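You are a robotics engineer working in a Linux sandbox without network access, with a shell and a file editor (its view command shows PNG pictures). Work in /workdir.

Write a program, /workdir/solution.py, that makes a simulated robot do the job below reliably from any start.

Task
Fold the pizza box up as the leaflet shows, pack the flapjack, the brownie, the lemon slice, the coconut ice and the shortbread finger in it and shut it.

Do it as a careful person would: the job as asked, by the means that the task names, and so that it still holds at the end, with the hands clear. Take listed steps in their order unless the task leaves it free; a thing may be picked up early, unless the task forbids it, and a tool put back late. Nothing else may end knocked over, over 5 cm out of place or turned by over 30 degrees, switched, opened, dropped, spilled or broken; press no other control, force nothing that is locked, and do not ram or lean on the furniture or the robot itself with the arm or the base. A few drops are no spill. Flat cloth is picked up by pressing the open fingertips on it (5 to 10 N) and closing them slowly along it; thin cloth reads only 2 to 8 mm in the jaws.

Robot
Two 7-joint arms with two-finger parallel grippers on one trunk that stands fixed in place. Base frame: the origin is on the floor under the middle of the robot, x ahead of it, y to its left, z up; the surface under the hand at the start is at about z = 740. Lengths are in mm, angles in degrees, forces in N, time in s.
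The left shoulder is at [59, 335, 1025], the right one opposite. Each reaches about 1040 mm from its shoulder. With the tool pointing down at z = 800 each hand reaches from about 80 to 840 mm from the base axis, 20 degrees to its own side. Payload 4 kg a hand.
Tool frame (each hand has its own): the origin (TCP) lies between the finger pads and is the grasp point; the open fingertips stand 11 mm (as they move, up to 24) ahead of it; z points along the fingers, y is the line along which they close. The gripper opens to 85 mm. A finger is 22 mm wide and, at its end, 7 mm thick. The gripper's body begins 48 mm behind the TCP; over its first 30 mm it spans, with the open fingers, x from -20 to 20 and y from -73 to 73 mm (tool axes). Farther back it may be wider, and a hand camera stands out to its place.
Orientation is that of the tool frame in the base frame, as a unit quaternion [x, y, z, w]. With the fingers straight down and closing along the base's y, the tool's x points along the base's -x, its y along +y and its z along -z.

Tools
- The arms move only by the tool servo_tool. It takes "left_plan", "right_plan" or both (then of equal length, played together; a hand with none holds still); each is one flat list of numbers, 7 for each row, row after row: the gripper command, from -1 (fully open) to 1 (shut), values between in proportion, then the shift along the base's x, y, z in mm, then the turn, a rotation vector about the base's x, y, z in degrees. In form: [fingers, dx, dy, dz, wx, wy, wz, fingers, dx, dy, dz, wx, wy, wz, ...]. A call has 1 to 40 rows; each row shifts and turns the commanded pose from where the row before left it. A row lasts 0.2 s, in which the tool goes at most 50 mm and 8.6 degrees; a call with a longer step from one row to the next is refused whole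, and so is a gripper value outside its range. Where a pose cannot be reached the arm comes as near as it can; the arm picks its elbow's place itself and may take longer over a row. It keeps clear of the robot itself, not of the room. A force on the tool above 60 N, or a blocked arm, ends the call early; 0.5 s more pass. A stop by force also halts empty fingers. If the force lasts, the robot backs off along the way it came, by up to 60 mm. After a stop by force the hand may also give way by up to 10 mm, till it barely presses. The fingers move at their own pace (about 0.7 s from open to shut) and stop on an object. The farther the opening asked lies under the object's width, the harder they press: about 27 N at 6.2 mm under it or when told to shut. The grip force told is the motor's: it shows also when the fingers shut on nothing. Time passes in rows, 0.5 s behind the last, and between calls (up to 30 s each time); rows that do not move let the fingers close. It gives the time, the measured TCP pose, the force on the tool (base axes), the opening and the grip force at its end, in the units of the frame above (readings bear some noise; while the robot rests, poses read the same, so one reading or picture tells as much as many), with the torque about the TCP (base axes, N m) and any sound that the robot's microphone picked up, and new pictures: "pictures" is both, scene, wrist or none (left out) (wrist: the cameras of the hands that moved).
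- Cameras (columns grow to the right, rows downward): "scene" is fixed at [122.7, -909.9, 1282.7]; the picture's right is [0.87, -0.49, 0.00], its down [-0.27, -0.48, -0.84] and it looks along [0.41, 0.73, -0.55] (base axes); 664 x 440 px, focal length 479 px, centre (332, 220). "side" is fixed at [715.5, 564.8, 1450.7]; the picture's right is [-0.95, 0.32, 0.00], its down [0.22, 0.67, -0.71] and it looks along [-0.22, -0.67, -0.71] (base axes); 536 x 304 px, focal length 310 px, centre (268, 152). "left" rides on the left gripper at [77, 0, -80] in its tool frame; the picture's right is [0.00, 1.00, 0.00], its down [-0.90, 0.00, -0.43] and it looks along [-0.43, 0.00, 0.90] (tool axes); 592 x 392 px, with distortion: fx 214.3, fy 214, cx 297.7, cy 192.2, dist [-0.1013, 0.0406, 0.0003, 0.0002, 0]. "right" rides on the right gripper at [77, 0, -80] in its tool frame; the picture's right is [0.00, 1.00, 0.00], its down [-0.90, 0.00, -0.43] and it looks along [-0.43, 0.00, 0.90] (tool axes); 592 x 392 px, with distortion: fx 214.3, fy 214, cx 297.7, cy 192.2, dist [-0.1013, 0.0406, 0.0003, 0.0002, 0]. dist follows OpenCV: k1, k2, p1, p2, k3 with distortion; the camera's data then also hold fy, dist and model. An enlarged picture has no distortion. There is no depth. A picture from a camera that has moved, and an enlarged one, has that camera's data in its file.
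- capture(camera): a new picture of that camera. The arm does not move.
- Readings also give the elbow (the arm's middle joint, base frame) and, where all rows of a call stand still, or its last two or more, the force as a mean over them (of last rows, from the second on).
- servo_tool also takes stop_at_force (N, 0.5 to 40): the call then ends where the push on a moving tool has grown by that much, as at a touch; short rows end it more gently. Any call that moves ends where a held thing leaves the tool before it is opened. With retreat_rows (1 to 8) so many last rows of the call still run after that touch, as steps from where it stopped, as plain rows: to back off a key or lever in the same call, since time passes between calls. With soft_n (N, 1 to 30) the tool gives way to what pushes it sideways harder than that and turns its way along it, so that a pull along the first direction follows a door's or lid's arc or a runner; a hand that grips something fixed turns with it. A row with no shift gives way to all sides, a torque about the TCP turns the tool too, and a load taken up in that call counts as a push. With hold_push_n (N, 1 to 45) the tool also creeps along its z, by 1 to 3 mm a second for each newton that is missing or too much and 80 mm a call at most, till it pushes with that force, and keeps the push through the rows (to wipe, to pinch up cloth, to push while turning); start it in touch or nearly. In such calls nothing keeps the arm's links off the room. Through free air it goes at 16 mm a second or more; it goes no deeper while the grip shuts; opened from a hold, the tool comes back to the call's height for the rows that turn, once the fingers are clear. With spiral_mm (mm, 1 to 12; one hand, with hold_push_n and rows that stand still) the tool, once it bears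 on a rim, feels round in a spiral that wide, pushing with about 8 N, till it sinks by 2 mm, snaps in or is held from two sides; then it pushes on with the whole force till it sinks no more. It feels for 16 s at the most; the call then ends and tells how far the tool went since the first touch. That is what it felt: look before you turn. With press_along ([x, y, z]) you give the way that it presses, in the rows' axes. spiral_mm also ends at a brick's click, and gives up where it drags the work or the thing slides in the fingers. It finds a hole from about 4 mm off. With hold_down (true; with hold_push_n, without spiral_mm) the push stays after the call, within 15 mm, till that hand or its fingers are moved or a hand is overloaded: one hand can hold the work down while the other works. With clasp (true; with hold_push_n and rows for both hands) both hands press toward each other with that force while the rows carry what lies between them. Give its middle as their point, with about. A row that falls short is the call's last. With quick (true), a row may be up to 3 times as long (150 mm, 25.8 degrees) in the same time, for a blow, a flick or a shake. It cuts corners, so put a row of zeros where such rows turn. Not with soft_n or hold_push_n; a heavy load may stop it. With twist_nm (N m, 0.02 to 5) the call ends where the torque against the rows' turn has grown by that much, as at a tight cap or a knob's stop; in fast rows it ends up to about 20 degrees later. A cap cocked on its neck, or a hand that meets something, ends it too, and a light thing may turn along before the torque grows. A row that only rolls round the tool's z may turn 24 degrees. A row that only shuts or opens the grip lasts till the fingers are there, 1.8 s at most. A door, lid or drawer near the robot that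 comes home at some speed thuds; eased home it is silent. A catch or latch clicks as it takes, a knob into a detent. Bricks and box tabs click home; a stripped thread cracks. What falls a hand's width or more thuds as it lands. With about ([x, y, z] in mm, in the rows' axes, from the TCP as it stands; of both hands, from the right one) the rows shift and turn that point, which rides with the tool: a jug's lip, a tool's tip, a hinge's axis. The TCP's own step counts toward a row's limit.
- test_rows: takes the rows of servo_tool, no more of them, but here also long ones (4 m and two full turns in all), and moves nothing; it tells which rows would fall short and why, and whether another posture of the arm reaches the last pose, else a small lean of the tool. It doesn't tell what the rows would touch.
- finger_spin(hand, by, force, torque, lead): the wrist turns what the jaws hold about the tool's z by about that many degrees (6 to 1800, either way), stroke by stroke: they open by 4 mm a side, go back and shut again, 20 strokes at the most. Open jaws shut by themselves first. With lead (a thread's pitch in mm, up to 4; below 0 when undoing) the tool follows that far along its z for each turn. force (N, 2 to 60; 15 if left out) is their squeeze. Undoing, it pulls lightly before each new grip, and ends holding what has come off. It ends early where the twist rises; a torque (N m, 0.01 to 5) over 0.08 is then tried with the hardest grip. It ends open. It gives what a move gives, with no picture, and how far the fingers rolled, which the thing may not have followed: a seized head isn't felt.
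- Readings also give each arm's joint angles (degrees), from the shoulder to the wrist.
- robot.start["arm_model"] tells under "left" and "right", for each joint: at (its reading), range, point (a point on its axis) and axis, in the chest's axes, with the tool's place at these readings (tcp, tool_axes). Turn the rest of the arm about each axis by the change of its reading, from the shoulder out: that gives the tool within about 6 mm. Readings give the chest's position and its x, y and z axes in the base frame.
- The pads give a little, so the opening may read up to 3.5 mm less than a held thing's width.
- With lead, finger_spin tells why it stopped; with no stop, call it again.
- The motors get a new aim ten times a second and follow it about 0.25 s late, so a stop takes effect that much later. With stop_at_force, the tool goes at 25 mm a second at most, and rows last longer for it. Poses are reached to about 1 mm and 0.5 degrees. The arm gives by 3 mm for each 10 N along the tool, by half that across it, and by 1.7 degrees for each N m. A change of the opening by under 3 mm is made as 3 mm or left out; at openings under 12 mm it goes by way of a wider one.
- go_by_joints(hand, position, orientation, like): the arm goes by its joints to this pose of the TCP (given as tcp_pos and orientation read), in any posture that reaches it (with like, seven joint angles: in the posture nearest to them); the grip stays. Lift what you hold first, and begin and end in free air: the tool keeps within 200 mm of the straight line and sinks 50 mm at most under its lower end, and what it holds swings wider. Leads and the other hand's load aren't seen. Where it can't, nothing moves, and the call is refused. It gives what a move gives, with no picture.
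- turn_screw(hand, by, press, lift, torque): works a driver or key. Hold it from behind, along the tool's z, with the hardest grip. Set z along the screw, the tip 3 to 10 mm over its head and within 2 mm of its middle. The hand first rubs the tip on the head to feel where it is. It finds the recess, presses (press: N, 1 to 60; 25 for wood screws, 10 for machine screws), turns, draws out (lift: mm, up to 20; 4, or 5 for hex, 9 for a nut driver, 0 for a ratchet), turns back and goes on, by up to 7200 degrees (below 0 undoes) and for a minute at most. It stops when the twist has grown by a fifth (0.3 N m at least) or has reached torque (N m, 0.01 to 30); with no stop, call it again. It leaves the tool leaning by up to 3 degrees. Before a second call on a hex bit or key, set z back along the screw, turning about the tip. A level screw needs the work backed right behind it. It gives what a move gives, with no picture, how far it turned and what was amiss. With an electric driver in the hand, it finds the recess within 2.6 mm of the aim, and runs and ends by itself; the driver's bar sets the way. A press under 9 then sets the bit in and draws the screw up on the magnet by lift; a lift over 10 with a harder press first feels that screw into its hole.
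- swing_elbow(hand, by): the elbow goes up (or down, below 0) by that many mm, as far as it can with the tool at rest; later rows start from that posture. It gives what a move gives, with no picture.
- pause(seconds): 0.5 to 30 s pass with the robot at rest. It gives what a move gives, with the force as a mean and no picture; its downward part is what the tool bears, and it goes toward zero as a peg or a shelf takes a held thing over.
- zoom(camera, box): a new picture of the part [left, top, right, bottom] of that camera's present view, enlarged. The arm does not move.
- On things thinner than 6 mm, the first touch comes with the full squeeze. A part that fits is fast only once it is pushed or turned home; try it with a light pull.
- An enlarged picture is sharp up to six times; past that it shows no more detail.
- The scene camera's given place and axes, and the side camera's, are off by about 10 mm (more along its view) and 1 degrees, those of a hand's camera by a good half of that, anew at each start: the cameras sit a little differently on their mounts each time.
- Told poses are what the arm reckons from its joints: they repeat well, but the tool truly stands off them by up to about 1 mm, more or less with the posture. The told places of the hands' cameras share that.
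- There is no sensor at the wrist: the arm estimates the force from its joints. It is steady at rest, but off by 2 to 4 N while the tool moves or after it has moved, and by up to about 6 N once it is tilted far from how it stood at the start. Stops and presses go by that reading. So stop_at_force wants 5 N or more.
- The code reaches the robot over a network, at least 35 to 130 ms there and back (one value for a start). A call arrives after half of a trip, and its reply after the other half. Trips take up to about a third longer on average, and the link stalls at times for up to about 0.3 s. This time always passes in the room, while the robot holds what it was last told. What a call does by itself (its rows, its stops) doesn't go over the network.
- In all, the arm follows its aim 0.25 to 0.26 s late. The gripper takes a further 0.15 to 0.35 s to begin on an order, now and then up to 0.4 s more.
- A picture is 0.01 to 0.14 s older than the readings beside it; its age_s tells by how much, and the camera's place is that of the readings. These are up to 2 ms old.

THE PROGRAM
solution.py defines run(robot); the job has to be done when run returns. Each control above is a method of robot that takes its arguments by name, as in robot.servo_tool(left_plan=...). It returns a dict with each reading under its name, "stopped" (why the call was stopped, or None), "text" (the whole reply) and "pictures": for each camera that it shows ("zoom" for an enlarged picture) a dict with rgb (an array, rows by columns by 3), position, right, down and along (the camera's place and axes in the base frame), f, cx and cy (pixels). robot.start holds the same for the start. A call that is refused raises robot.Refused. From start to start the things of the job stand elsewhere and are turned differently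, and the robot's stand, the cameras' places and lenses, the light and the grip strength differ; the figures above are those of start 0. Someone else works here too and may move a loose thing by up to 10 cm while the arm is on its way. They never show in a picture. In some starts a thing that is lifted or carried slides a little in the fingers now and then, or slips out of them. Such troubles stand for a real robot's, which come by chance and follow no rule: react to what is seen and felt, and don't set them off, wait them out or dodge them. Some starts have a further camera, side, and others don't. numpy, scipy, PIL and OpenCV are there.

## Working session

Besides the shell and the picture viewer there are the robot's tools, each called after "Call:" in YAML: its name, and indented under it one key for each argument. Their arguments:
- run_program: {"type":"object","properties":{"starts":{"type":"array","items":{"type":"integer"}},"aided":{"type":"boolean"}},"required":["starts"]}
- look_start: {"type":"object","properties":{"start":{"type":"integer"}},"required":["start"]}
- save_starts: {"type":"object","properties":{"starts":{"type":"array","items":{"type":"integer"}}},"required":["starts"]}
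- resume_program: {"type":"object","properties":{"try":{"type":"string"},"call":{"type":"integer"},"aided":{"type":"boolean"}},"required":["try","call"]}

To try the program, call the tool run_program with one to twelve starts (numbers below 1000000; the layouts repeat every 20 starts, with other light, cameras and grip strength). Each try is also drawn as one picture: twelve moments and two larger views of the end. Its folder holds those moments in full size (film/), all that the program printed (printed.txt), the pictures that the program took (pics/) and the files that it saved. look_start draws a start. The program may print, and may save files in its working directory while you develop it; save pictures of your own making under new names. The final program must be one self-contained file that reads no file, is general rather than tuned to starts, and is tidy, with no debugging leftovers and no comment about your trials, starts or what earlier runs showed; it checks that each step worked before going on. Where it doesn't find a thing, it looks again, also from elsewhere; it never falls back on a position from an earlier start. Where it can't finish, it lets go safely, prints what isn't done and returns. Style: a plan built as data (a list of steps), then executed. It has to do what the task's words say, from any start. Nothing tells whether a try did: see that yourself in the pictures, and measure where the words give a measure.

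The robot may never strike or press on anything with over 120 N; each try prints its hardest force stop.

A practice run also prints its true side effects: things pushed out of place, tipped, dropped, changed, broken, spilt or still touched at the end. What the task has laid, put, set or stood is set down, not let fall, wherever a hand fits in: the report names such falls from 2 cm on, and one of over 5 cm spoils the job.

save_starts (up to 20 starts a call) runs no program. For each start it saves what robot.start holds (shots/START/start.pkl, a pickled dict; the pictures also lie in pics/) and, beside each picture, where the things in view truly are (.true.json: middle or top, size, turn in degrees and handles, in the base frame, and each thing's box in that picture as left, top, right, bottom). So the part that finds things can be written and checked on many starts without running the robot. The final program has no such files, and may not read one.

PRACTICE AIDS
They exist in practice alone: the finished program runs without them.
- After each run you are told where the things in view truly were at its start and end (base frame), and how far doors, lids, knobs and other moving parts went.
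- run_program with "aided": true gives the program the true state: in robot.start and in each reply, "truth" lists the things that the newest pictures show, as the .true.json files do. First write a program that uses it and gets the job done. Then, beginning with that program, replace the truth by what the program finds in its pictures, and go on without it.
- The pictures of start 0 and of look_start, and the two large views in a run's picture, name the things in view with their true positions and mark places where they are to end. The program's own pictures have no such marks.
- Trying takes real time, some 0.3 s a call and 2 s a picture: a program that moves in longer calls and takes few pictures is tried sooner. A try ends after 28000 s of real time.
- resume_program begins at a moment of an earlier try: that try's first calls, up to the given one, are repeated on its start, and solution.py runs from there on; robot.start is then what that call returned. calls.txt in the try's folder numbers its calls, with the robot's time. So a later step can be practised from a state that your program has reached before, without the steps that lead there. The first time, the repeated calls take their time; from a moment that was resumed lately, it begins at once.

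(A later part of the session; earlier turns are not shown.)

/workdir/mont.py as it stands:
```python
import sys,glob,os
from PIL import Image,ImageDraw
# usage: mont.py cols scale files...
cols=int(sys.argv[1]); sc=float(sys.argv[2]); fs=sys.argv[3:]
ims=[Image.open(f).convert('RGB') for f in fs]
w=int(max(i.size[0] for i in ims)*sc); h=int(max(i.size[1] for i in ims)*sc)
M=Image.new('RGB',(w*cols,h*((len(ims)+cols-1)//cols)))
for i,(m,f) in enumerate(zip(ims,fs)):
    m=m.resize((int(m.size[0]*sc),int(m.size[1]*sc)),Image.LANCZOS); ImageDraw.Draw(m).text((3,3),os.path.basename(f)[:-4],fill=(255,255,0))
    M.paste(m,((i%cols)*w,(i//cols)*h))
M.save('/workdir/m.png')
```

```bash
cd /workdir; cat dev/lib.py dev/common.py
```

```text
import numpy as np, cv2, pickle, time
from scipy.spatial.transform import Rotation as Rot
from PIL import Image
np.set_printoptions(precision=1, suppress=True, linewidth=200)
def unit(v):
    v=np.asarray(v,float); return v/np.linalg.norm(v)
def rz(a): return Rot.from_euler('z',a,degrees=True).as_matrix()
def rv(ax,a): return Rot.from_rotvec(unit(ax)*np.radians(a)).as_matrix()
def tool(z,y):
    z=unit(z); y=np.asarray(y,float); y=unit(y-z*(y@z)); return np.column_stack([np.cross(y,z),y,z])
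def gcmd(w): return float(np.clip(1-2*w/85.0,-1,1))
class Bot:
    def __init__(s,robot):
        s.r=robot; s.last=robot.start; s.p={}; s.R={}; s.w={}; s.n=0
        for h in('left','right'):
            s.sync(h); s.w[h]=s.last[h+'_width']-(1.5 if s.last[h+'_ft_force'][2]>12 else 0) if s.last[h+'_width']>12 else 0
    def sync(s,h):
        s.p[h]=np.array(s.last[h+'_tcp_pos'],float); s.R[h]=Rot.from_quat(s.last[h+'_orientation']).as_matrix()
    def rows(s,h,way,step=45,turn=8):
        p,R,w=s.p[h],s.R[h],s.w[h]; out=[]
        for q in way:
            p2=p if q[0] is None else np.asarray(q[0],float); R2=R if q[1] is None else q[1]
            if len(q)>2 and q[2] is not None: w=q[2]
            d=p2-p; r=np.degrees(Rot.from_matrix(R2@R.T).as_rotvec())
            n=max(1,int(np.ceil(max(np.linalg.norm(d)/step,np.linalg.norm(r)/turn)-1e-6)))
            if len(q)>3: n=max(n,q[3])
            out+=[[gcmd(w),*(d/n),*(r/n)]]*n; p,R=p2,R2
        return out,(p,R,w)
    def go(s,left=None,right=None,step=45,turn=8,tag='',**kw):
        P={};E={}
        for h,way in(('left',left),('right',right)):
            if way: P[h],E[h]=s.rows(h,way,step,turn)
        n=max(len(v) for v in P.values())
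        for h in P: P[h]=P[h]+[[P[h][-1][0],0,0,0,0,0,0]]*(n-len(P[h]))
        for i in range(0,n,40):
            s.last=r=s.r.servo_tool(**{h+'_plan':[float(x) for row in P[h][i:i+40] for x in row] for h in P},**kw); s.n+=1
            if r['stopped']: break
        for h in P:
            s.p[h],s.R[h],s.w[h]=E[h]
            err=np.array(r[h+'_tcp_pos'])-s.p[h]
            ea=np.degrees(Rot.from_matrix(Rot.from_quat(r[h+'_orientation']).as_matrix()@s.R[h].T).magnitude())
            F=np.array(r[h+'_ft_force']); F=s.B.T@F if hasattr(s,'B') else F
            snd=[l[:110] for l in r['text'].split('\n') if 'sound' in l or 'short' in l or 'heard' in l or 'click' in l or 'reach' in l] if h==list(P)[-1] else ''
            log(f"[{s.n}] {tag} {h[0]} e={np.linalg.norm(err):.1f}/{ea:.0f} F={F} w={r[h+'_width']:.0f}", ('STOP '+r['stopped'][:70]) if r['stopped'] and 'as much as' not in r['stopped'] else ('touch' if r['stopped'] else ''), snd or '', tr(r) if h==list(P)[-1] else '')
            if r['stopped'] or kw.get('hold_push_n') or kw.get('soft_n'): s.sync(h)
        if any(np.linalg.norm(np.array(r[h+'_tcp_pos'])-E[h][0])>25 for h in P) and not (r['stopped'] and ('held thing' in r['stopped'] or kw.get('stop_at_force'))): log(r['text'][:600]); raise SystemError('short')
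        return r
    def cap(s,cam,name=None,box=None):
        r=s.r.zoom(camera=cam,box=box) if box else s.r.capture(camera=cam); s.n+=1
        p=r['pictures']['zoom' if box else cam]
        if name: Image.fromarray(p['rgb']).save(name+'.png')
        s.truth={t['name'].replace('pizza box ',''):t for t in r.get('truth',[])}
        return p
def project(p,X):
    d=np.asarray(X,float)-p['position']; z=d@p['along']; x=d@p['right']/z; y=d@p['down']/z
    if 'dist' in p:
        k1,k2,p1,p2,k3=p['dist']; r2=x*x+y*y; g=1+k1*r2+k2*r2*r2+k3*r2**3
        x,y=x*g+2*p1*x*y+p2*(r2+2*x*x),y*g+p1*(r2+2*y*y)+2*p2*x*y
    return np.stack([p['cx']+p['f']*x,p['cy']+p.get('fy',p['f'])*y],-1)
SHORT={'right side':'RS','left side':'LS','right front ear':'RF','left front ear':'LF','right back ear':'RB','left back ear':'LB','front wall':'FW','wall top':'WT','inner wall':'IW','back wall':'BW','lid':'LID','right lid wing':'RW','left lid wing':'LW','lid flap':'FL'}
def tr(r):
    T={t['name'].replace('pizza box ',''):t for t in r.get('truth',[])}
    o=' '.join(f"{SHORT.get(n,n)}={t['now']:.0f}" for n,t in sorted(T.items()) if 'now' in t and abs(t['now'])>0.5)
    b=T.get('pizza box')
    return (f"box {b['centre'][0]:.0f},{b['centre'][1]:.0f},{b['centre'][2]:.0f}/{b['yaw']:.0f}/{b['tilt']} " if b else 'nobox ')+o

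def log(*a):
    with open('log.txt','a') as f: print(*a,file=f)
def tipz(w): return float(np.interp(w,[0,20,40,60,70,85],[24,23.8,22.3,19,16.5,11]))
V=lambda *a: np.array(a,float)
UP=V(0,0,1)
class X(Bot):
    def __init__(s,robot):
        Bot.__init__(s,robot); s.frame()
    def tt(s): return {t['name'].replace('pizza box ',''):t for t in s.last['truth']}
    def frame(s):
        T=s.tt()
        for cam in ('side','scene','left','right'):
            if 'pizza box' in T: break
            s.last=s.r.capture(camera=cam); s.n+=1; T=s.tt()
        t=T['pizza box']; s.c=np.array(t['centre']); s.c[2]=740; yaw=t['yaw']
        ys=[np.degrees(np.arctan2(*(np.array(v['axis'])[1::-1])))+o for k,o in(('back wall',0),('front wall',180),('right side',90),('left side',-90)) if (v:=T.get(k))]
        yaw+=np.mean([0]+[(y-yaw+180)%360-180 for y in ys]); s.B=rz(yaw); s.yaw=yaw%360
    def W(s,x,y,z): return s.c+s.B@[x,y,z]
    def T(s,lx,ly,az):
        "wrist leans towards (lx,ly) (tangents), camera towards azimuth az; box frame"
        z=unit([-lx,-ly,-1]); Q=Rot.align_vectors([z],[[0,0,-1]])[0].as_matrix()
        x=Q@rz(az)[:,0]; return s.B@np.column_stack([x,np.cross(z,x),z])
    def tip(s,P,R,w=0,n=1,off=None): return (s.W(*P)-R@np.array((0,0,tipz(w)) if off is None else off,float),R,w,n)
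    def loc(s,h,off=(0,0,24)): return s.B.T@(np.array(s.last[h+'_tcp_pos'])+Rot.from_quat(s.last[h+'_orientation']).as_matrix()@np.array(off,float)-s.c)
    def shot(s,n,P=(0,0,30),r=170,cam='scene'):
        key='v'+cam
        if not hasattr(s,key): setattr(s,key,s.r.start.get('pictures',{}).get(cam) or s.cap(cam))
        v=getattr(s,key); H,Wd=v['rgb'].shape[:2]
        X=s.W(*P); u=project(v,X); r=min(r*v['f']/((X-v['position'])@v['along']),Wd/2-1); q=r*H/Wd
        x=np.clip(u[0],r,Wd-r); y=np.clip(u[1],q,H-q)
        s.cap(cam,n,[float(x-r),float(y-q),float(x+r),float(y+q)])
    def one(s,h,way,**kw): return s.go(**{h:way},**kw)
    def up(s,h,z=130,w=None):
        p=s.p[h].copy(); p[2]=max(p[2],740+z)
        for i in range(3):
            if not s.one(h,[(p,None,w)],tag='up')['stopped']: break
        s.sync(h)
    def over(s,h,q,z=130):
        "waypoints: rise, cross at height z, turning on the j7-safe side, to above q"
        p0,R0=s.p[h].copy(),s.R[h]; p1,R1=np.array(q[0]),q[1]; out=[]
        top=740+z
        if p0[2]<top-1: p0[2]=top; out.append((p0.copy(),R0,None))
        p1[2]=max(p1[2],top)
        def split(R):
            Q=Rot.align_vectors([R[:,2]],[[0,0,-1]])[0]; x=Q.as_matrix().T@R[:,0]; a=np.degrees(np.arctan2(x[1],x[0]))
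            return Q.as_rotvec(),((a-130)%360 if h=='left' else (a+140)%360)+(130 if h=='left' else -140)
        (v0,a0),(v1,a1)=split(R0),split(R1)
        n=max(1,int(np.ceil(max(abs(a1-a0)/7,np.degrees(Rot.from_matrix(R1@R0.T).magnitude())/7,np.linalg.norm(p1-p0)/45))))
        for t in np.arange(1,n+1)/n:
            a=a0+(a1-a0)*t; R=Rot.from_rotvec(v0+(v1-v0)*t).as_matrix()@rz(a)@np.diag([1.,-1,-1])
            out.append((p0+(p1-p0)*t,R,q[2]))
        return out
    def support(s,R,m):
        "tool point of the shut fingertips that leads against outer normal m (box frame)"
        d=-(R.T@(s.B@np.array(m,float)))
        sx=np.clip(d[0]*12,-1,1); sy=np.clip(d[1]*12,-1,1)
        return np.array([9*sx,5*sy,22])+2*d
    def low(s,R,w):
        "how far the lowest fingertip corner lies under the tip centre"
        return 9*abs(R[2,0])+(w/2+5)*abs(R[2,1])
    def hold(s,h,P,R,w=60,F=22,z=130):
        lo=s.low(R,w)
        s.one(h,s.over(h,s.tip((P[0],P[1],25),R,w),z)+[s.tip((P[0],P[1],25+lo),R,w),s.tip((P[0],P[1],5+lo),R,w,2)],tag='tohold')
        s.one(h,[(None,None,w,4)],hold_push_n=F,hold_down=True,press_along=[0,0,-1],tag='hold')
    def arc(s,H,d0,R,angs,L=49,bite=18,n0=UP,floor=False):
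        "fingertip poses that bring a flap of length L (hinge point H, flat direction d0) to these angles"
        H,d0,n0=(np.array(v,float) for v in (H,d0,n0)); out=[]
        ax=-s.B.T@R[:,2]; slope=np.degrees(np.arctan2(ax@n0,ax@d0))
        for a in angs:
            e=np.radians(a); f=np.radians(max(a,slope))
            de=d0*np.cos(e)+n0*np.sin(e); df=d0*np.cos(f)+n0*np.sin(f); m=d0*np.sin(f)-n0*np.cos(f)
            off=s.support(R,d0*np.sin(f+0.1)-n0*np.cos(f+0.1)) if a<slope+6 else s.support(R,m)
            q=s.tip(H+L*de-bite*df+1.5*m,R,0,1,off)
            if floor: q[0][2]=max(q[0][2],742+s.low(R,0)-24*R[2,2])
            out.append(q)
        return out
def ang(b,n): return b.tt()[n]['now']
def shift(q,d): return (q[0]+d,)+tuple(q[1:])
def span(a,b,st=8): return list(np.linspace(a,b,int(np.ceil(abs(b-a)/st))+1))
```

```bash
cd /workdir; cat dev/p2.py dev/p3.py dev/p4.py dev/r.py; cat mk.sh last.sh
```

```text
XE=322
def drag(b,h,P,R,goal,yaw):
    b.one(h,b.over(h,b.tip((*P,25),R,85))+[b.tip((*P,25),R,85),b.tip((*P,5),R,85,2)])
    b.one(h,[(None,None,85,3)],hold_push_n=10,press_along=[0,0,-1])
    for i in range(4):
        b.frame(); d=V(*goal,740)-b.c; da=yaw-b.yaw
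        if np.linalg.norm(d)<3 and abs(da)<1.5: break
        Q=rz(da*1.15); p=b.c+d*1.05+Q@(b.p[h]-b.c)
        b.one(h,[(p,Q@b.R[h],85)],hold_push_n=10,press_along=[0,0,-1],tag='drag',step=25)
    b.up(h,60)
def st1(b):
    drag(b,'right',(0,60),b.T(0,0,270),(XE+105,min(b.c[1],-290)),180)
def st2(b):
    b.frame()
    b.hold('right',(-114,40),b.T(0,0,180),w=60,F=20,z=60)
    b.frame()
    R=b.T(0.4,-0.3,170)
    H=(-91.5,-55,1.5)
    A=b.arc(H,(1,0,0),R,[-3]+span(0,65,6.5),L=232,bite=28)
    pre=shift(A[0],b.B@V(25,0,0))
    b.go(left=b.over('left',pre)+[pre,A[0]],tag='under')
    b.go(left=A[1:]+[A[-1][:3]+(5,)],tag='lift')
    b.go(left=A[::-1][:9]+[shift(A[3],b.B@V(45,0,0)),shift(pre,b.B@V(10,0,0))],tag='lower')
    b.go(right=[(b.p['right']+[0,0,20],None,70,5)],tag='release')
    b.up('right',100)
def side(b,h,sx,y,R,a0,floor):
    arc=lambda an,bite,fl=False: b.arc((sx*91.5,y,1.5),(sx,0,0),R,an,bite=bite,floor=fl)
    A=arc(span(a0,100),20,floor)
    b.one(h,[shift(A[0],b.B@V(sx*20,0,0))]+A+arc([80,60],13),tag='side')
    b.frame()
    A=arc(span(60,150),13)
    b.one(h,A+[shift(A[-1],V(0,0,-6))[:3]+(2,)],tag='over')
    b.r.pause(seconds=10); b.n+=1
    b.one(h,A[::-1]+[b.tip((sx*130,y,100),R)],tag='off')
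def st3(b):
    b.frame()
    b.hold('right',(-10,50),b.T(0,0.25,270),w=60,F=32,z=100)
    b.frame()
    side(b,'left',1,-55,b.T(0.4,-0.3,170),-15,False)
    b.up('right',130,70)
def st4(b):
    b.frame()
    R=b.T(-0.5,0.2,330)
    pre=b.tip((-150,55,30),R)
    b.go(right=b.over('right',pre)+[pre])
    b.hold('left',(0,-50),b.T(0,-0.25,90),w=56,F=32,z=110)
    b.frame()
    side(b,'right',-1,55,R,24,True)
def ear(b,h,sx,sy,R,peak=143,side=88):
    s=np.radians(side); e=V(sx*np.cos(s),0,np.sin(s)); n=V(-sx*np.sin(s),0,np.cos(s))
    H=V(sx*91.5,sy*93.5,1.5)+e*22; d=V(0,sy,0); out=[]
    for a in np.radians([-60]+span(-30,peak,14)):
        P=H+40*(d*np.cos(a)+n*np.sin(a))+11*(d*np.sin(a)-n*np.cos(a)); P[2]=max(P[2]-8,14)
        out.append(b.tip(P,R))
    b.one(h,b.over(h,out[0],110)+out+[out[-1][:3]+(15,)],tag='ear')
    b.one(h,out[::-1][:6]+[shift(out[-6],V(0,0,70))],tag='off')
def st5(b):
    b.frame()
    ear(b,'right',-1,1,b.T(0,0.3,270))
    ear(b,'right',1,1,b.T(0,0.3,270))
    b.up('left',130,70)
    b.go(left=[(b.p['left']+[0,120,0],None,0)])
    b.frame()
    b.hold('right',(-10,40),b.T(0,0.3,270),w=60,F=22,z=110)
    b.frame()
    ear(b,'left',-1,-1,b.T(0,-0.2,120))
    ear(b,'left',1,-1,b.T(0,-0.2,120))
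XE=322
def slide(b,h,goal,yaw=180):
    b.one(h,[(None,None,None,3)],hold_push_n=10,press_along=[0,0,-1])
    for i in range(3):
        b.frame(); d=V(*goal,740)-b.c; da=yaw-b.yaw
        if np.linalg.norm(d)<3 and abs(da)<2: break
        Q=rz(da*1.15); p=b.c+d*1.1+Q@(b.p[h]-b.c)
        b.one(h,[(p,Q@b.R[h])],hold_push_n=10,press_along=[0,0,-1],tag='drag',step=25)
def jaw(b,x,O,lam,w,n=1):
    "outer fingertip's inner corner at O=(y,z), lean lam towards -y"
    R=b.T(0,-np.tan(np.radians(lam)),180); up=V(0,np.cos(np.radians(lam)),np.sin(np.radians(lam)))
    return b.tip(V(x,*O)+up*w/2,R,w,n)
def st6(b):
    b.frame(); slide(b,'right',(XE+55,b.c[1]))
    b.go(right=[(None,None,None,3)],hold_push_n=22,hold_down=True,press_along=[0,0,-1])
    b.frame()
    R=b.T(0,-0.6,180)
    A=b.arc((78,-96.5,1.5),(0,-1,0),R,[-4]+span(0,56,7),L=101,bite=20)
    pre=shift(A[0],b.B@V(0,-20,0))
    b.go(left=b.over('left',pre)+[pre,A[0]],tag='under')
    b.go(left=A[1:],tag='lift')
    for P in ((74,-130,66),(72,-112,80),(70,-98,86),(70,-80,84),(70,-66,72),(70,-61,60)):
        b.go(left=[b.tip(P,R,0,2)],tag='push')
    b.shot('s6a',P=(0,-100,30),r=170)
    b.go(left=[b.tip(P,R,0,2) for P in ((70,-66,72),(70,-80,84),(70,-110,88),(70,-160,85))],tag='back')
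    b.go(left=[b.tip((40,-185,85),R,0),jaw(b,0,(-190,42),50,40)],tag='pose')
    b.go(left=[jaw(b,0,(-130,42),50,40,3)],tag='in')
    b.go(left=[jaw(b,0,(-99,40),50,40,3)],tag='in')
    b.shot('s6b',P=(0,-100,30),r=170)
    for lam,z in ((50,22),(35,22),(20,25),(0,30)):
        b.go(left=[jaw(b,0,(-99,z),lam,40,3)],tag='roll')
    b.shot('s6c',P=(0,-100,30),r=170)
    for w,z in ((30,26),(21,20),(14,16)):
        b.go(left=[jaw(b,0,(-99,z),0,w,4)],tag='close')
    q=jaw(b,0,(-98,16),0,9.5,3)
    b.go(left=[q[:2]+(0,6)],tag='pinch')
    b.shot('s6d',P=(0,-100,30),r=170)
    b.go(left=[(None,None,40,4)],tag='open')
    b.up('left',130)
    b.shot('s6e',P=(0,-100,30),r=170)
def st7(b):
    b.up('left',110); b.up('right',130,70)
    b.frame()
    b.go(right=[(b.p['right']+[0,-150,0],None)])
    b.hold('left',(-10,0),b.T(0,-0.3,90),w=60,F=12,z=110)
    slide(b,'left',(XE+40,-280))
    b.go(left=[(None,None,None,3)],hold_push_n=22,hold_down=True,press_along=[0,0,-1])
    b.frame()
    R=b.T(0,0.6,180)
    A=b.arc((105,96.5,1.5),(0,1,0),R,[-2]+span(0,98,6),L=218,bite=22)
    pre=shift(A[0],b.B@V(0,25,0))
    b.go(right=b.over('right',pre)+[pre],tag='pre')
    b.go(right=A+[A[-1][:3]+(5,)],tag='raise')
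    b.go(right=A[::-1][:14]+[shift(A[-14],b.B@V(0,50,0))],tag='back')
    b.up('right',200)
    b.up('left',130,70)
def flapover(b,H,d,R,a0,peak,name,floor):
    A=b.arc(H,d,R,span(a0,100),L=41.5,bite=16,floor=floor)
    b.go(right=A+b.arc(H,d,R,[80,60],L=41.5,bite=11),tag=name)
    b.frame()
    A=b.arc(H,d,R,span(60,peak),L=41.5,bite=11)
    b.go(right=A+[A[-1]],tag=name)
    b.r.pause(seconds=10); b.n+=1
    b.go(right=A[::-1]+[shift(A[0],b.B@V(*d)*15+V(0,0,70))],tag='off')
def st8(b):
    b.frame()
    RH=b.T(0,-0.9,90)
    b.go(left=b.over('left',b.tip((-5,190,110),RH,36),130)+[b.tip((-5,195,80),RH,36),b.tip((-5,213,33),RH,36,4)],tag='lid')
    b.frame()
    H,d,R=(-86.5,270,1.5),(-1,0,0),b.T(-0.5,0.2,270)
    q=b.arc(H,d,R,[25],L=41.5,bite=20,floor=True)[0]
    pre=shift(q,b.B@V(*d)*45)
    b.go(right=b.over('right',pre,200)+[pre,q],tag='under')
    b.shot('lw0',P=(0,260,30),r=220,cam='side')
    b.go(left=[b.tip((-5,215,18),RH,36,2),b.tip((-5,215,11),RH,36,3)],tag='down')
    b.go(left=[(None,None,36,5)],hold_push_n=30,hold_down=True,press_along=[0,0,-1],tag='hold')
    b.shot('lw1',P=(0,260,30),r=220,cam='side')
    b.frame()
    flapover(b,H,d,R,45,152,'LW',True)
    b.frame()
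    H,d,R=(86.5,275,1.5),(1,0,0),b.T(0.4,0.5,270)
    q=b.arc(H,d,R,[-15],L=41.5,bite=16)[0]; pre=shift(q,b.B@V(*d)*25)
    b.go(right=b.over('right',pre,110)+[pre,q],tag='under')
    flapover(b,H,d,R,-15,152,'RW',False)
    b.frame()
    H,d,R=(66,328,1.5),(0,1,0),b.T(0,0.6,180)
    q=b.arc(H,d,R,[-15],L=41,bite=16)[0]; pre=shift(q,b.B@V(*d)*25)
    b.go(right=b.over('right',pre,110)+[pre,q],tag='under')
    flapover(b,H,d,R,-15,168,'FL',False)
    b.up('left',150,46)
    b.shot('s8',P=(0,150,30),r=300,cam='side')
def run(robot):
    b=X(robot); b.w["right"]=60; st7(b); st8(b)
#!/bin/bash
cd /workdir; cat "$@" > solution.py; python3 -c "import ast;ast.parse(open('solution.py').read())"
#!/bin/bash
ls -d /workdir/runs/* | sort | tail -${1:-1} | head -1
```

```bash
cd /workdir; d=$(./last.sh); echo $d; ls $d; cat $d/log.txt | cut -c1-230; python3 mont.py 2 1.0 $d/lw0.png $d/lw1.png $d/s8.png
```

```text
/workdir/runs/024_start12
calls.txt
film
film.png
log.txt
lw0.png
lw1.png
pics
printed.txt
solution.py
[1] up l e=10.6/0 F=[-1.   1.5  2.2] w=0   box 382,-294,741/180/0 BW=4 FW=90 IW=98 LB=81 LS=89 LID=-2 RB=84 RS=89 WT=81
[2] up r e=6.8/1 F=[-0.4  0.5 -0.7] w=71   box 382,-294,741/180/0 BW=4 FW=90 IW=98 LB=81 LS=89 LID=-2 RB=84 RS=89 WT=81
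[3]  r e=0.6/0 F=[ 0.3 -0.4 -0.5] w=71   box 382,-294,741/180/0 BW=4 FW=90 IW=98 LS=89 LID=-2 RB=84 RS=89 WT=81
[4] tohold l e=1.0/0 F=[0.2 1.8 2.2] w=60   box 382,-294,741/180/0 BW=4 FW=90 IW=98 LB=81 LS=89 LID=-2 RB=84 RS=89 WT=81
[5] hold l e=3.0/0 F=[ 2.9 -2.4 10.5] w=61   box 382,-295,741/180/0 BW=4 FW=90 IW=98 LB=81 LS=89 LID=-2 RB=84 RS=89 WT=81
[6]  l e=0.1/0 F=[ 2.4 -0.9 10.3] w=61   box 382,-295,741/180/0 BW=4 FW=90 IW=98 LB=81 LS=89 LID=-2 RB=84 RS=89 WT=81
[7] drag l e=4.2/1 F=[-3.   3.5  7.5] w=61   box 370,-284,741/-179/0 BW=4 FW=90 IW=98 LB=81 LS=89 LID=-2 RB=84 RS=89 WT=81
[8] drag l e=0.5/0 F=[-3.   3.8  8.7] w=61   box 363,-280,741/-180/0 BW=4 FW=90 IW=98 LB=81 LS=89 LID=-2 RB=84 RS=89 WT=81
[9]  l e=0.8/0 F=[-0.  -2.5 21.3] w=62   box 363,-280,741/-180/0 BW=4 FW=90 IW=98 LB=81 LS=89 LID=-2 RB=84 RS=89 WT=81
[10] pre r e=1.1/0 F=[-1.4  0.3 -0.7] w=0   box 363,-280,741/-180/0 FW=90 IW=98 LB=81 LS=89 RB=84 RS=89 WT=81
[11] raise r e=1.4/0 F=[-0.9  1.5 -0.3] w=0   box 363,-280,741/-180/0 BW=86 FW=90 IW=98 LB=89 LS=89 RS=89 WT=81
[12] back r e=1.4/0 F=[-1.8 -0.3 -0.9] w=0   box 363,-280,741/-180/0 BW=25 FW=90 IW=98 LB=81 LS=89 RB=84 RS=89 WT=81
[13] up r e=0.7/0 F=[-1.9 -0.2 -0.6] w=0   box 363,-280,741/-180/0 BW=25 FW=90 IW=98 LB=81 LS=89 RB=84 RS=89 WT=81
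[14] up l e=16.8/1 F=[-1.4  2.8  1.2] w=70   box 363,-280,741/-180/0 BW=25 FW=90 IW=98 LB=81 LS=89 RB=84 RS=89 WT=81
[15] lid l e=0.4/0 F=[1.4 2.4 1.7] w=36   box 363,-282,763/-180/13 BW=23 LB=81 LW=1 LS=89 LID=3 RB=84 RS=89
[16] under r e=1.0/0 F=[-1.5  1.  -1.8] w=0   box 364,-282,763/180/13 BW=23 LB=81 LW=1 LS=89 LID=3 RB=84 RS=89
[19] down l e=6.5/1 F=[3.1 2.3 7.9] w=36   box 362,-288,783/178/23 BW=22 LB=81 LW=6 LS=89 RB=84 RS=89
[20] hold l e=3.4/1 F=[ 5.5 -9.7 25.3] w=37   box 370,-288,777/177/22 BW=22 LB=81 LS=89 RB=84 RS=89
[22] LW r e=1.1/0 F=[-2.2 -0.4 -0.6] w=0   box 370,-288,777/177/22 BW=22 LB=81 LS=89 RB=84 RS=89
[23] LW r e=0.9/0 F=[-1.7  0.8 -0.7] w=0   box 370,-288,777/177/22 BW=22 LB=81 LS=89 RB=84 RS=89
[25] off r e=0.6/0 F=[-2.   0.5 -1.2] w=0   box 370,-289,777/177/22 BW=22 LB=81 LS=89 RB=84 RS=89
[26] under r e=1.6/0 F=[ 1.5 -0.8 -1.8] w=0   box 370,-289,777/177/22 BW=22 LB=81 LS=89 RB=84 RS=89
[27] RW r e=1.8/0 F=[ 1.5 -0.   0.3] w=0   box 368,-291,777/178/22 BW=22 LB=81 LS=89 RB=84 RW=61 RS=89
[28] RW r e=2.9/0 F=[6.9 1.1 3.6] w=0   box 368,-291,777/178/22 BW=22 LB=81 LS=89 RB=84 RW=147 RS=89
[30] off r e=1.5/0 F=[ 0.9 -0.5 -0.2] w=0   box 369,-291,777/178/22 BW=22 LB=81 LS=89 RB=84 RW=88 RS=89
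[31] under r e=1.2/0 F=[ 0.1  0.2 -0.4] w=0   box 369,-291,777/178/22 BW=22 LB=81 LS=89 RB=84 RW=88 RS=89
[32] FL r e=2.4/0 F=[-0.8  2.2 -0.4] w=0   box 369,-291,777/178/22 BW=22 LB=81 LS=89 FL=49 RB=84 RW=88 RS=89
[33] FL r e=2.7/0 F=[-0.6  3.2  2.7] w=0   box 369,-291,777/178/22 BW=22 LB=81 LS=89 FL=158 RB=84 RW=88 RS=89
[35] off r e=1.5/0 F=[-0.7  0.3 -0.2] w=0   box 369,-291,777/178/22 BW=22 LB=81 LS=89 FL=95 RB=84 RW=88 RS=89
[36] up l e=30.5/1 F=[-0.1  3.5  1.6] w=46   box 369,-283,741/178/0 BW=24 LB=81 LS=89 LID=2 FL=95 RB=84 RW=88 RS=89
time_s: 311.3
left_tcp_pos: [369.5, -481.8, 859.6]
left_orientation: [0.664, -0.656, 0.256, 0.251]
left_ft_force: [0.0, -3.5, 1.6]
left_torque: [0.33, 0.08, 0.31]
left_width: 46.5
left_grasp_force: 0.1
left_joint angles: [54.6, 68.3, -27.5, 44.0, 8.2, 32.5, 27.2]
left_elbow: [291.0, 15.9, 1183.2]
right_tcp_pos: [287.1, -665.3, 851.6]
right_orientation: [0.963, -0.021, 0.006, -0.268]
right_ft_force: [0.8, -1.1, -0.2]
right_torque: [0.21, -0.22, 0.25]
right_width: 0.0
right_grasp_force: 33.3
right_joint angles: [-81.0, 49.1, -26.8, 83.6, 3.0, 77.2, 54.2]
right_elbow: [103.0, -643.0, 1302.1]
leftTraceback (most recent call last):
  File "/workdir/mont.py", line 5, in <module>
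    ims=[Image.open(f).convert('RGB') for f in fs]
         ~~~~~~~~~~^^^
    fp = builtins.open(filename, "rb")
FileNotFoundError: [Errno 2] No such file or directory: '/workdir/runs/024_start12/s8.png'
```

View /workdir/m.png

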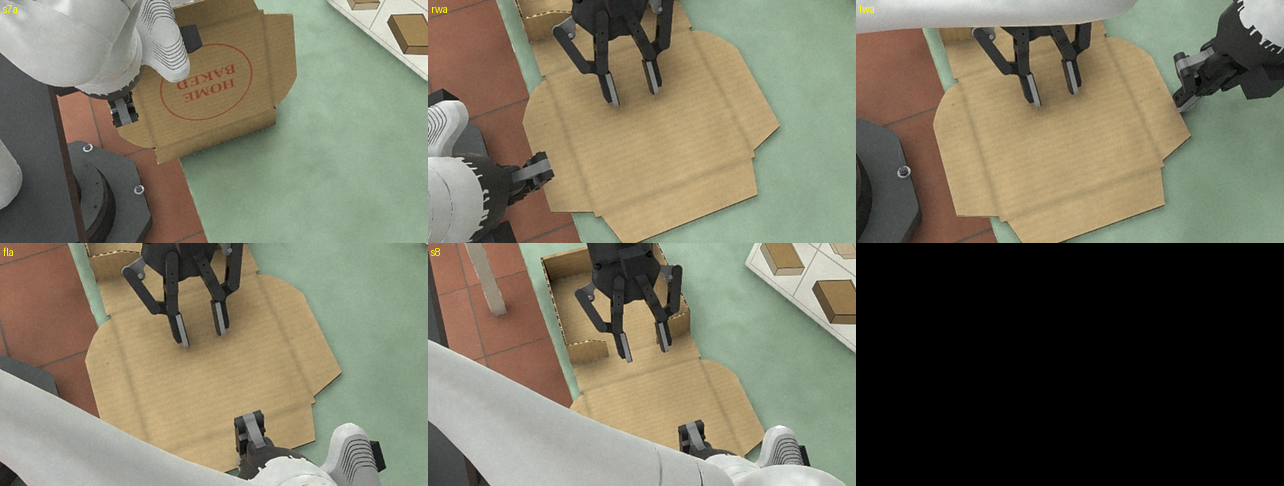

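```bash
cd /workdir; d=$(./last.sh); python3 mont.py 2 1.2 $d/lw0.png $d/lw1.png; ls start0/pics
```

```text
000_left.json
000_left.png
000_right.json
000_right.png
000_scene.json
000_scene.png
000_side.json
000_side.png
```

View /workdir/m.png

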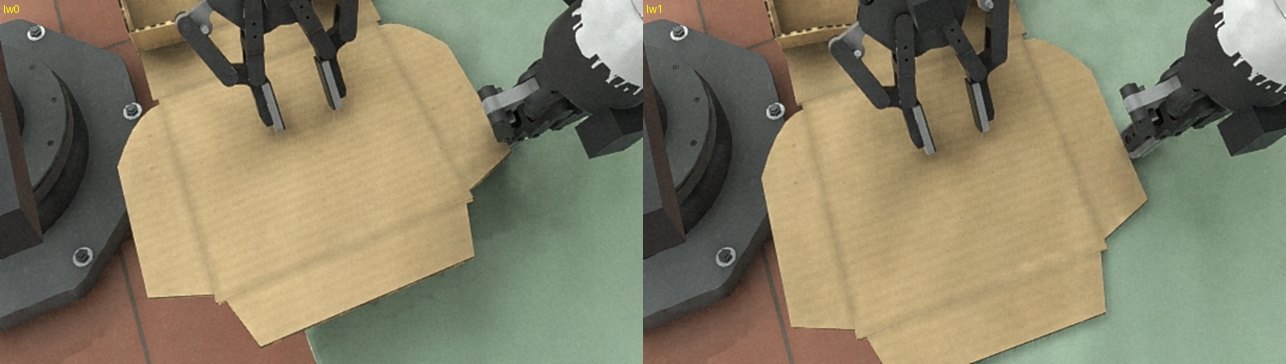

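```bash
cd /workdir; for r in 021 022 023; do echo "== $r"; awk '/^def run/{f=1} f' runs/${r}_start12/solution.py | head -30; done; cat runs/019_start12/log.txt | cut -c1-170 | head -20; python3 - <<'E'
import json,glob
for s in range(20):
    T={}
    for f in glob.glob(f'/workdir/shots/{s}/pics/*.true.json'):
        d=json.load(open(f))
        for t in (d if isinstance(d,list) else d.get('things',d.get('truth',[]))): T[t['name']]=t
    b=T['pizza box']; print(s,b['centre'],b['yaw'],b['size'],[ (k[:4],[round(x) for x in v['centre'][:2]]) for k,v in T.items() if not k.startswith('pizza')])
E
```

```text
== 021
def run(robot):
    b=X(robot); b.up("right",100); b.frame(); st3(b); st4(b); st5(b); st6(b)
== 022
def run(robot):
    b=X(robot); b.w['left']=21; b.w['right']=60
    b.go(left=[(b.p['left']+[0,0,9],None,21,3)],tag='unload'); b.sync('left'); log(b.loc('left'))
    b.go(left=[jaw(b,0,(-102,28),0,36,4)],tag='open')
    b.go(left=[jaw(b,0,(-102,8),0,38,4)],tag='down')
    b.go(left=[jaw(b,0,(-99,8),0,26,4)],tag='close')
    b.go(left=[jaw(b,0,(-99,9),0,18,4)],tag='close')
    q=jaw(b,0,(-98,10),0,9.5,3)
    r=b.go(left=[q[:2]+(0,6)],tag='pinch'); log([l for l in r['text'].split('\n') if 'grasp' in l or 'click' in l or 'sound' in l], list(r))
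    b.shot('s6d',P=(0,-100,30),r=170)
    b.go(left=[(None,None,40,4)],tag='open')
    b.up('left',130)
    b.shot('s6e',P=(0,-100,30),r=170)
== 023
def run(robot):
    b=X(robot); b.w["right"]=60; st7(b); st8(b)
[1]  r e=0.5/0 F=[ 0.2 -0.5 -0.1] w=85   box 480,-235,741/178/0 
[2]  r e=2.6/0 F=[ 2.4  0.4 11.1] w=86   box 480,-235,741/178/0 
[3] drag r e=4.0/1 F=[-2.7 -4.   9.4] w=86   box 445,-280,741/178/0 
[4] drag r e=0.8/0 F=[-2.  -2.5  9.5] w=86   box 432,-289,741/179/0 
[5] drag r e=0.5/0 F=[-1.4 -1.8  8.8] w=87   box 429,-291,741/179/0 
[6] up r e=10.5/1 F=[ 0.5  0.4 -0.5] w=85 STOP stopped in row 2 (right hand): the held thing left the tool; the comma  box 429,-291,742/179/0 
[7] up r e=0.9/0 F=[ 0.3 -0.5 -0.9] w=85   box 429,-291,742/179/0 
[8] tohold r e=0.9/0 F=[ 0.6 -0.7 -0.8] w=60   box 429,-291,742/179/0 
[9] hold r e=3.3/0 F=[ 6.5 -0.2 19.9] w=62   box 429,-291,741/179/0 
[10] under l e=1.4/0 F=[0.1 0.3 2. ] w=0   box 429,-291,741/179/0 
[11] lift l e=5.1/0 F=[ 5.9 -2.8  1.8] w=0   box 479,-290,824/178/62 BW=28 LS=60 RS=9
[12] lower l e=1.8/0 F=[0.3 0.3 1.3] w=0   box 435,-290,770/179/18 BW=7 FW=1 LB=1 LW=2 LS=18 RS=1
[13] release r e=10.6/0 F=[0.4 0.6 0.4] w=70   box 431,-290,742/179/0 BW=7 FW=1 LB=1 LW=1 LS=19 RS=1
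[14] up r e=10.3/0 F=[ 1.   0.4 -0.9] w=70   box 431,-290,741/179/0 BW=7 FW=1 LB=1 LS=22 RS=1
[15] tohold r e=1.3/0 F=[ 0.1 -0.2 -1.8] w=60   box 431,-290,741/179/0 BW=7 FW=1 LB=1 LS=22 LID=-1 RS=1
[16] hold r e=3.5/1 F=[ 4.3 -1.2 32.2] w=62   box 431,-290,741/179/0 BW=7 FW=1 LB=1 LS=22 LID=-1 RS=1
[17] RS l e=9.2/1 F=[10.6 -0.4  6. ] w=0   box 437,-292,741/178/0 BW=4 LB=1 LS=22 RB=-16 RF=-16 RS=142
[18] off l e=1.8/0 F=[-0.   0.4  2. ] w=0   box 437,-292,741/178/0 BW=3 LB=1 LS=22 LID=-2 RB=-2 RF=-3 RS=80
[19] up r e=13.9/1 F=[-0.1 -0.9 -0.2] w=70   box 437,-292,741/178/0 BW=4 LB=1 LS=22 LID=-2 RB=-2 RF=-3 RS=80
[20]  r e=0.5/0 F=[-1.7  1.1 -1. ] w=0   box 437,-292,741/178/0 BW=4 LB=1 LW=1 LS=22 RF=-3 RS=80
0 [543.0, -259.0, 741.0] 143.0 [183.0, 193.0, 3.0] [('flap', [649, 249]), ('brow', [488, 184]), ('lemo', [507, 18]), ('coco', [630, 157]), ('shor', [676, 99])]
1 [454.0, -235.0, 741.0] 165.0 [183.0, 193.0, 3.0] [('flap', [423, 115]), ('brow', [509, 140]), ('lemo', [590, 168]), ('coco', [619, 32]), ('shor', [377, 26])]
2 [432.0, -161.0, 741.0] 163.0 [183.0, 193.0, 3.0] [('flap', [315, 26]), ('brow', [492, 114]), ('lemo', [572, 176]), ('coco', [593, 68]), ('shor', [375, 211]), ('box ', [770, -198])]
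3 [534.0, -236.0, 741.0] 166.0 [183.0, 193.0, 3.0] [('flap', [433, 209]), ('brow', [416, 49]), ('lemo', [648, 91]), ('coco', [353, -31]), ('shor', [537, 83])]
4 [472.0, -356.0, 741.0] -167.0 [183.0, 193.0, 3.0] [('flap', [444, 73]), ('brow', [407, -17]), ('lemo', [608, -7]), ('coco', [376, 164]), ('shor', [332, -23])]
5 [439.0, -239.0, 741.0] 154.0 [183.0, 193.0, 3.0] [('flap', [348, 31]), ('brow', [430, 122]), ('lemo', [412, 227]), ('coco', [311, -44]), ('shor', [545, 178])]
6 [360.0, -161.0, 741.0] -163.0 [183.0, 193.0, 3.0] [('flap', [434, 159]), ('brow', [276, 90]), ('lemo', [403, 247]), ('coco', [605, 200]), ('shor', [590, 64]), ('box ', [698, -231])]
7 [446.0, -195.0, 741.0] 170.0 [183.0, 193.0, 3.0] [('flap', [397, 68]), ('brow', [467, 136]), ('lemo', [614, 44]), ('coco', [538, 210]), ('shor', [617, 190])]
8 [421.0, -182.0, 741.0] -164.0 [183.0, 193.0, 3.0] [('flap', [527, 49]), ('brow', [428, 193]), ('lemo', [368, 97]), ('coco', [590, 126]), ('shor', [660, -10])]
9 [421.0, -173.0, 741.0] -168.0 [183.0, 193.0, 3.0] [('flap', [320, 118]), ('brow', [565, 41]), ('lemo', [487, 129]), ('coco', [402, 112]), ('shor', [670, 35])]
10 [458.0, -170.0, 741.0] 153.0 [183.0, 193.0, 3.0] [('flap', [393, 170]), ('brow', [550, 292]), ('lemo', [474, 190]), ('coco', [618, 43]), ('shor', [614, 189])]
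11 [489.0, -180.0, 741.0] 148.0 [183.0, 193.0, 3.0] [('flap', [400, 201]), ('brow', [432, 289]), ('lemo', [582, 66]), ('coco', [491, 73]), ('shor', [535, 316])]
12 [480.0, -235.0, 741.0] 178.0 [183.0, 193.0, 3.0] [('flap', [657, 53]), ('brow', [453, 40]), ('lemo', [566, 110]), ('coco', [386, 58]), ('shor', [538, 38])]
13 [435.0, -145.0, 741.0] 177.0 [183.0, 193.0, 3.0] [('flap', [640, 50]), ('brow', [493, 167]), ('lemo', [651, 176]), ('coco', [334, 249]), ('shor', [487, 270]), ('box ', [763, -259])]
14 [538.0, -176.0, 741.0] 156.0 [183.0, 193.0, 3.0] [('flap', [542, 126]), ('brow', [400, 29]), ('lemo', [660, 71]), ('coco', [396, 157]), ('shor', [646, 167])]
15 [373.0, -193.0, 741.0] 172.0 [183.0, 193.0, 3.0] [('flap', [510, 217]), ('brow', [353, 148]), ('lemo', [477, 137]), ('coco', [295, 220]), ('shor', [414, 230]), ('box ', [726, -317])]
16 [427.0, -295.0, 741.0] -176.0 [183.0, 193.0, 3.0] [('flap', [625, -96]), ('brow', [475, 204]), ('lemo', [590, 62]), ('coco', [458, 42]), ('shor', [351, 108])]
17 [396.0, -184.0, 741.0] -179.0 [183.0, 193.0, 3.0] [('flap', [294, 90]), ('brow', [559, 270]), ('lemo', [491, 137]), ('coco', [552, 31]), ('shor', [317, 230]), ('box ', [791, -171])]
18 [403.0, -225.0, 741.0] 178.0 [183.0, 193.0, 3.0] [('flap', [342, 68]), ('brow', [510, 254]), ('lemo', [380, 163]), ('coco', [308, 254]), ('shor', [484, 134]), ('box ', [743, -140])]
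19 [501.0, -216.0, 741.0] 144.0 [183.0, 193.0, 3.0] [('flap', [643, 120]), ('brow', [486, 177]), ('lemo', [635, 43]), ('coco', [379, 22]), ('shor', [375, 132])]
```

```bash
cd /workdir; awk '/^def st7/{f=1} f' runs/023_start12/solution.py | head -12; cat runs/021_start12/log.txt | cut -c1-175 | tail -28;  cat runs/022_start12/log.txt | cut -c1-175 | head -9; head -3 runs/023_start12/log.txt | cut -c1-220; cat dev/kin.py
```

```text
def st7(b):
    b.frame()
    R=b.T(0,-0.2,180)
    b.go(left=[b.tip((0,-93,80),R),b.tip((0,-93,56),R,0,2)])
    r=b.go(left=[(None,None,0,12)],hold_push_n=18,press_along=[0,0,-1],tag='top'); log(r['text'][:200])
    b.up('left',110); b.up('right',130,70)
    b.frame()
    R=b.T(0,0.6,180)
    A=b.arc((105,96.5,1.5),(0,1,0),R,[-2]+span(0,94,6),L=218,bite=22)
    pre=shift(A[0],b.B@V(0,25,0))
    b.go(right=b.over('right',pre)+[pre],tag='pre')
    b.hold('left',(0,0),b.T(0,-0.3,90),w=60,F=22,z=110)
[27] off l e=0.9/0 F=[ 0.1  2.3 -0.8] w=0   box 435,-294,741/179/0 BW=2 LB=81 LS=84 RB=84 RF=80 RS=83
[28]  r e=2.6/0 F=[-0.9 -0.1  0. ] w=57 STOP stopped in row 3 (right hand): the held thing left the tool; the comma  box 436,-294,741/179/0 BW=2 LB=81 LS=84 RB=84 RF=80 RS=83
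[29] drag r e=4.1/1 F=[-3.1  0.8  8.8] w=60   box 401,-294,741/179/0 BW=4 LB=81 LF=82 LS=84 RB=84 RF=80 RS=83
[30] drag r e=10.8/1 F=[ 0.1 -0.1  2.2] w=60 STOP stopped in row 2 (right hand): the held thing left the tool; the comma  box 382,-294,741/179/0 BW=4 LB=81 LF=82 LS=84 RB=84 R
[31] drag r e=2.7/0 F=[-2.2 -1.3  5.9] w=60   box 382,-294,741/179/0 BW=4 LB=81 LF=82 LS=84 RB=84 RF=80 RS=83
[32]  r e=1.1/0 F=[ 0.3 -1.5 20.3] w=62   box 382,-294,741/179/0 BW=4 LB=81 LF=82 LS=84 RB=84 RF=80 RS=83
[33] under l e=5.2/1 F=[-0.1 -5.3 11.5] w=0   box 382,-294,741/179/0 BW=4 LB=81 LS=84 RB=84 RF=80 RS=83
[34] lift l e=0.6/0 F=[ 1.3 -0.5  1. ] w=0   box 382,-294,741/180/0 BW=4 FW=52 IW=7 LB=81 LS=84 RB=84 RF=81 RS=82 WT=8
[35] push l e=0.8/0 F=[-0.4  0.4  0.6] w=0   box 382,-294,741/180/0 BW=4 FW=65 IW=6 LB=81 LS=83 RB=84 RF=84 RS=81 WT=7
[36] push l e=0.8/0 F=[-1.   0.6  1.9] w=0   box 382,-294,741/180/0 BW=4 FW=79 IW=5 LB=81 LS=83 RB=84 RF=87 RS=81 WT=6
[37] push l e=0.8/0 F=[1.1 1.7 0.7] w=0   box 382,-294,741/180/0 BW=4 FW=88 IW=5 LB=81 LS=83 RB=84 RF=89 RS=81 WT=6
[38] push l e=2.9/1 F=[ 2.2 -2.6  0.1] w=0   box 382,-294,741/180/0 BW=4 FW=92 IW=11 LB=81 LS=82 RB=84 RF=104 RS=81 WT=14
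[39] push l e=1.9/0 F=[ 2.8 -2.8  4.7] w=0   box 382,-295,741/180/0 BW=4 FW=93 IW=13 LB=81 LS=82 RB=84 RF=106 RS=81 WT=38
[40] push l e=2.4/0 F=[1.  0.1 6.7] w=0   box 382,-295,741/180/0 BW=4 FW=92 IW=13 LB=81 LS=82 RB=84 RF=106 RS=81 WT=58
[43] back l e=1.1/0 F=[-0.7  0.9  3. ] w=0   box 382,-295,741/180/0 BW=4 FW=50 IW=1 LB=81 LS=82 RB=84 RF=80 RS=81 WT=27
[44] pose l e=0.9/0 F=[0.9 3.4 0.6] w=40   box 382,-295,741/180/0 BW=4 FW=50 IW=1 LB=81 LF=82 LS=82 RB=84 RS=81 WT=27
[45] in l e=1.1/0 F=[-0.1  1.8  3.2] w=40   box 382,-295,741/180/0 BW=4 FW=75 IW=2 LB=81 LF=87 RB=84 RF=86 RS=81 WT=31
[46] in l e=1.4/0 F=[0.9 0.2 0.8] w=40   box 382,-295,741/180/0 BW=4 FW=91 IW=4 LB=81 LF=98 RB=84 RF=97 RS=81 WT=41
[48] roll l e=5.7/1 F=[0.8 3.7 9.6] w=41   box 382,-295,741/180/0 BW=4 FW=90 IW=12 LB=81 LF=97 RB=84 RF=97 RS=83 WT=61
[49] roll l e=3.0/1 F=[ 1.8 -2.6  8.8] w=40   box 382,-295,741/180/0 BW=4 FW=91 IW=12 LB=81 LF=98 RB=84 RF=98 RS=88 WT=82
[50] roll l e=5.1/1 F=[-1.   0.2  7.2] w=41   box 382,-295,741/180/0 BW=4 FW=91 IW=16 LB=81 LF=97 RB=84 RF=97 RS=90 WT=88
[51] roll l e=4.3/0 F=[-2.3 -0.3  7.4] w=42   box 382,-295,741/180/0 BW=4 FW=91 IW=17 LB=81 LF=94 RB=84 RF=93 RS=91 WT=98
[53] close l e=7.1/0 F=[-1.1 -1.9 11.2] w=30   box 382,-295,741/180/0 BW=4 FW=91 IW=31 LB=81 LF=93 RB=84 RF=93 RS=91 WT=99
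[54] close l e=8.4/0 F=[ 1.7 -1.3 11.6] w=21   box 382,-295,741/180/0 BW=4 FW=91 IW=50 LB=81 LF=92 RB=84 RF=92 RS=91 WT=99
[55] close l e=10.6/1 F=[ 1.2 -0.3 14.9] w=18   box 382,-295,741/180/0 BW=4 FW=89 IW=60 LB=81 LF=90 RB=84 RF=90 RS=91 WT=97
[56] pinch l e=10.4/1 F=[ 1.9 -0.3 14.7] w=18   box 382,-295,741/180/0 BW=4 FW=89 IW=64 LB=81 LF=90 RB=84 RF=90 RS=91 WT=96
[58] open l e=12.1/1 F=[-1.8  2.   3.1] w=40   box 382,-295,741/180/0 BW=4 FW=87 IW=49 LB=81 LF=89 RB=84 RF=89 RS=90 WT=86
[59] up l e=1.2/0 F=[0.4 0.5 0.6] w=40   box 382,-295,741/180/0 BW=4 FW=51 IW=34 LB=81 LF=85 LS=87 RB=84 RS=87 WT=56
[1] unload l e=9.1/0 F=[-1.1  3.9  0.1] w=21   box 382,-295,741/180/0 BW=4 FW=90 IW=51 LB=81 LF=91 RB=84 RF=91 RS=91 WT=98
[ -2.1 -87.6  27.6]
[2] open l e=2.3/0 F=[-1.7  2.7  3.2] w=36   box 382,-295,741/180/0 BW=4 FW=88 IW=36 LB=81 LF=90 RB=84 RF=90 RS=90 WT=94
[3] down l e=2.9/0 F=[-1.8  2.4  2.7] w=39   box 382,-295,741/180/0 BW=4 FW=88 IW=50 LB=81 LF=90 RB=84 RF=90 RS=90 WT=97
[4] close l e=1.1/0 F=[-1.9  5.1 -0.6] w=26   box 382,-295,741/180/0 BW=4 FW=89 IW=60 LB=81 LF=90 RB=84 RF=90 RS=90 WT=97
[5] close l e=1.6/1 F=[-1.4  6.2 -0.2] w=20   box 382,-294,741/180/0 BW=4 FW=89 IW=84 LB=81 LF=90 RB=84 RF=90 RS=89 WT=82
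[6] pinch l e=1.4/0 F=[-1.8  3.8 -1.6] w=9   box 382,-294,741/180/0 BW=4 FW=90 IW=110 LB=81 LF=90 RB=84 RF=90 RS=89 WT=70
['left_grasp_force: 21.7', 'right_grasp_force: 7.8'] ['stopped', 'text', 'time_s', 'left_tcp_pos', 'left_orientation', 'left_ft_force', 'left_torque', 'left_width', 'left_gras
[9] open l e=2.4/0 F=[-1.   1.1  1.1] w=40   box 382,-294,741/180/0 BW=4 FW=90 IW=101 LB=81 LF=90 RB=84 RF=90 RS=89 WT=78
[1]  l e=0.9/0 F=[-0.5  1.8  0.7] w=0   box 382,-294,741/180/0 BW=4 FW=90 IW=101 LB=81 LS=89 RB=84 RF=90 RS=89 WT=78
[2] top l e=5.7/0 F=[ 3.  -3.6 17.6] w=0  ['heard: click, click'] box 382,-294,741/180/0 BW=4 FW=91 IW=98 LB=81 LS=89 RB=84 RF=90 RS=89 WT=81
time_s: 193.6
class Arm:
    def __init__(s,m,chest=(0,0,1024.8)):
        s.q0=np.array(m['at']); s.lim=np.array(m['range']); s.P=np.array(m['point'])+chest; s.A=np.array([unit(a) for a in m['axis']])
        s.t=np.array(m['tcp'])+chest; s.R=np.array(m['tool_axes']).T
    def fk(s,q):
        R=np.eye(3); t=np.zeros(3); P=[];A=[]
        for i,a in enumerate(np.radians(np.asarray(q)-s.q0)):
            p=R@s.P[i]+t; ax=R@s.A[i]; P.append(p); A.append(ax)
            K=np.array([[0,-ax[2],ax[1]],[ax[2],0,-ax[0]],[-ax[1],ax[0],0]]); Q=np.eye(3)+np.sin(a)*K+(1-np.cos(a))*K@K
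            R=Q@R; t=Q@(t-p)+p
        return R@s.t+t,R@s.R,np.array(P),np.array(A)
    def ik(s,p,R,q,n=60,center=0.0):
        q=np.array(q,float); mid=s.lim.mean(1); half=(s.lim[:,1]-s.lim[:,0])/2
        for it in range(n):
            t,Q,P,A=s.fk(q); e=np.r_[(p-t)/300,Rot.from_matrix(R@Q.T).as_rotvec()]
            if np.linalg.norm(e)<1e-3 and (not center or it>25): break
            J=np.vstack([np.cross(A,t-P).T/300,A.T]); Ji=J.T@np.linalg.inv(J@J.T+1e-3*np.eye(6))
            d=Ji@e
            if center and it<n-15: d+=(np.eye(7)-Ji@J)@(-center*((q-mid)/half)**5)
            d*=min(1,0.4/(np.abs(d).max()+1e-9)); q=np.clip(q+np.degrees(d),s.lim[:,0],s.lim[:,1])
        return q,np.linalg.norm(e)*300
```

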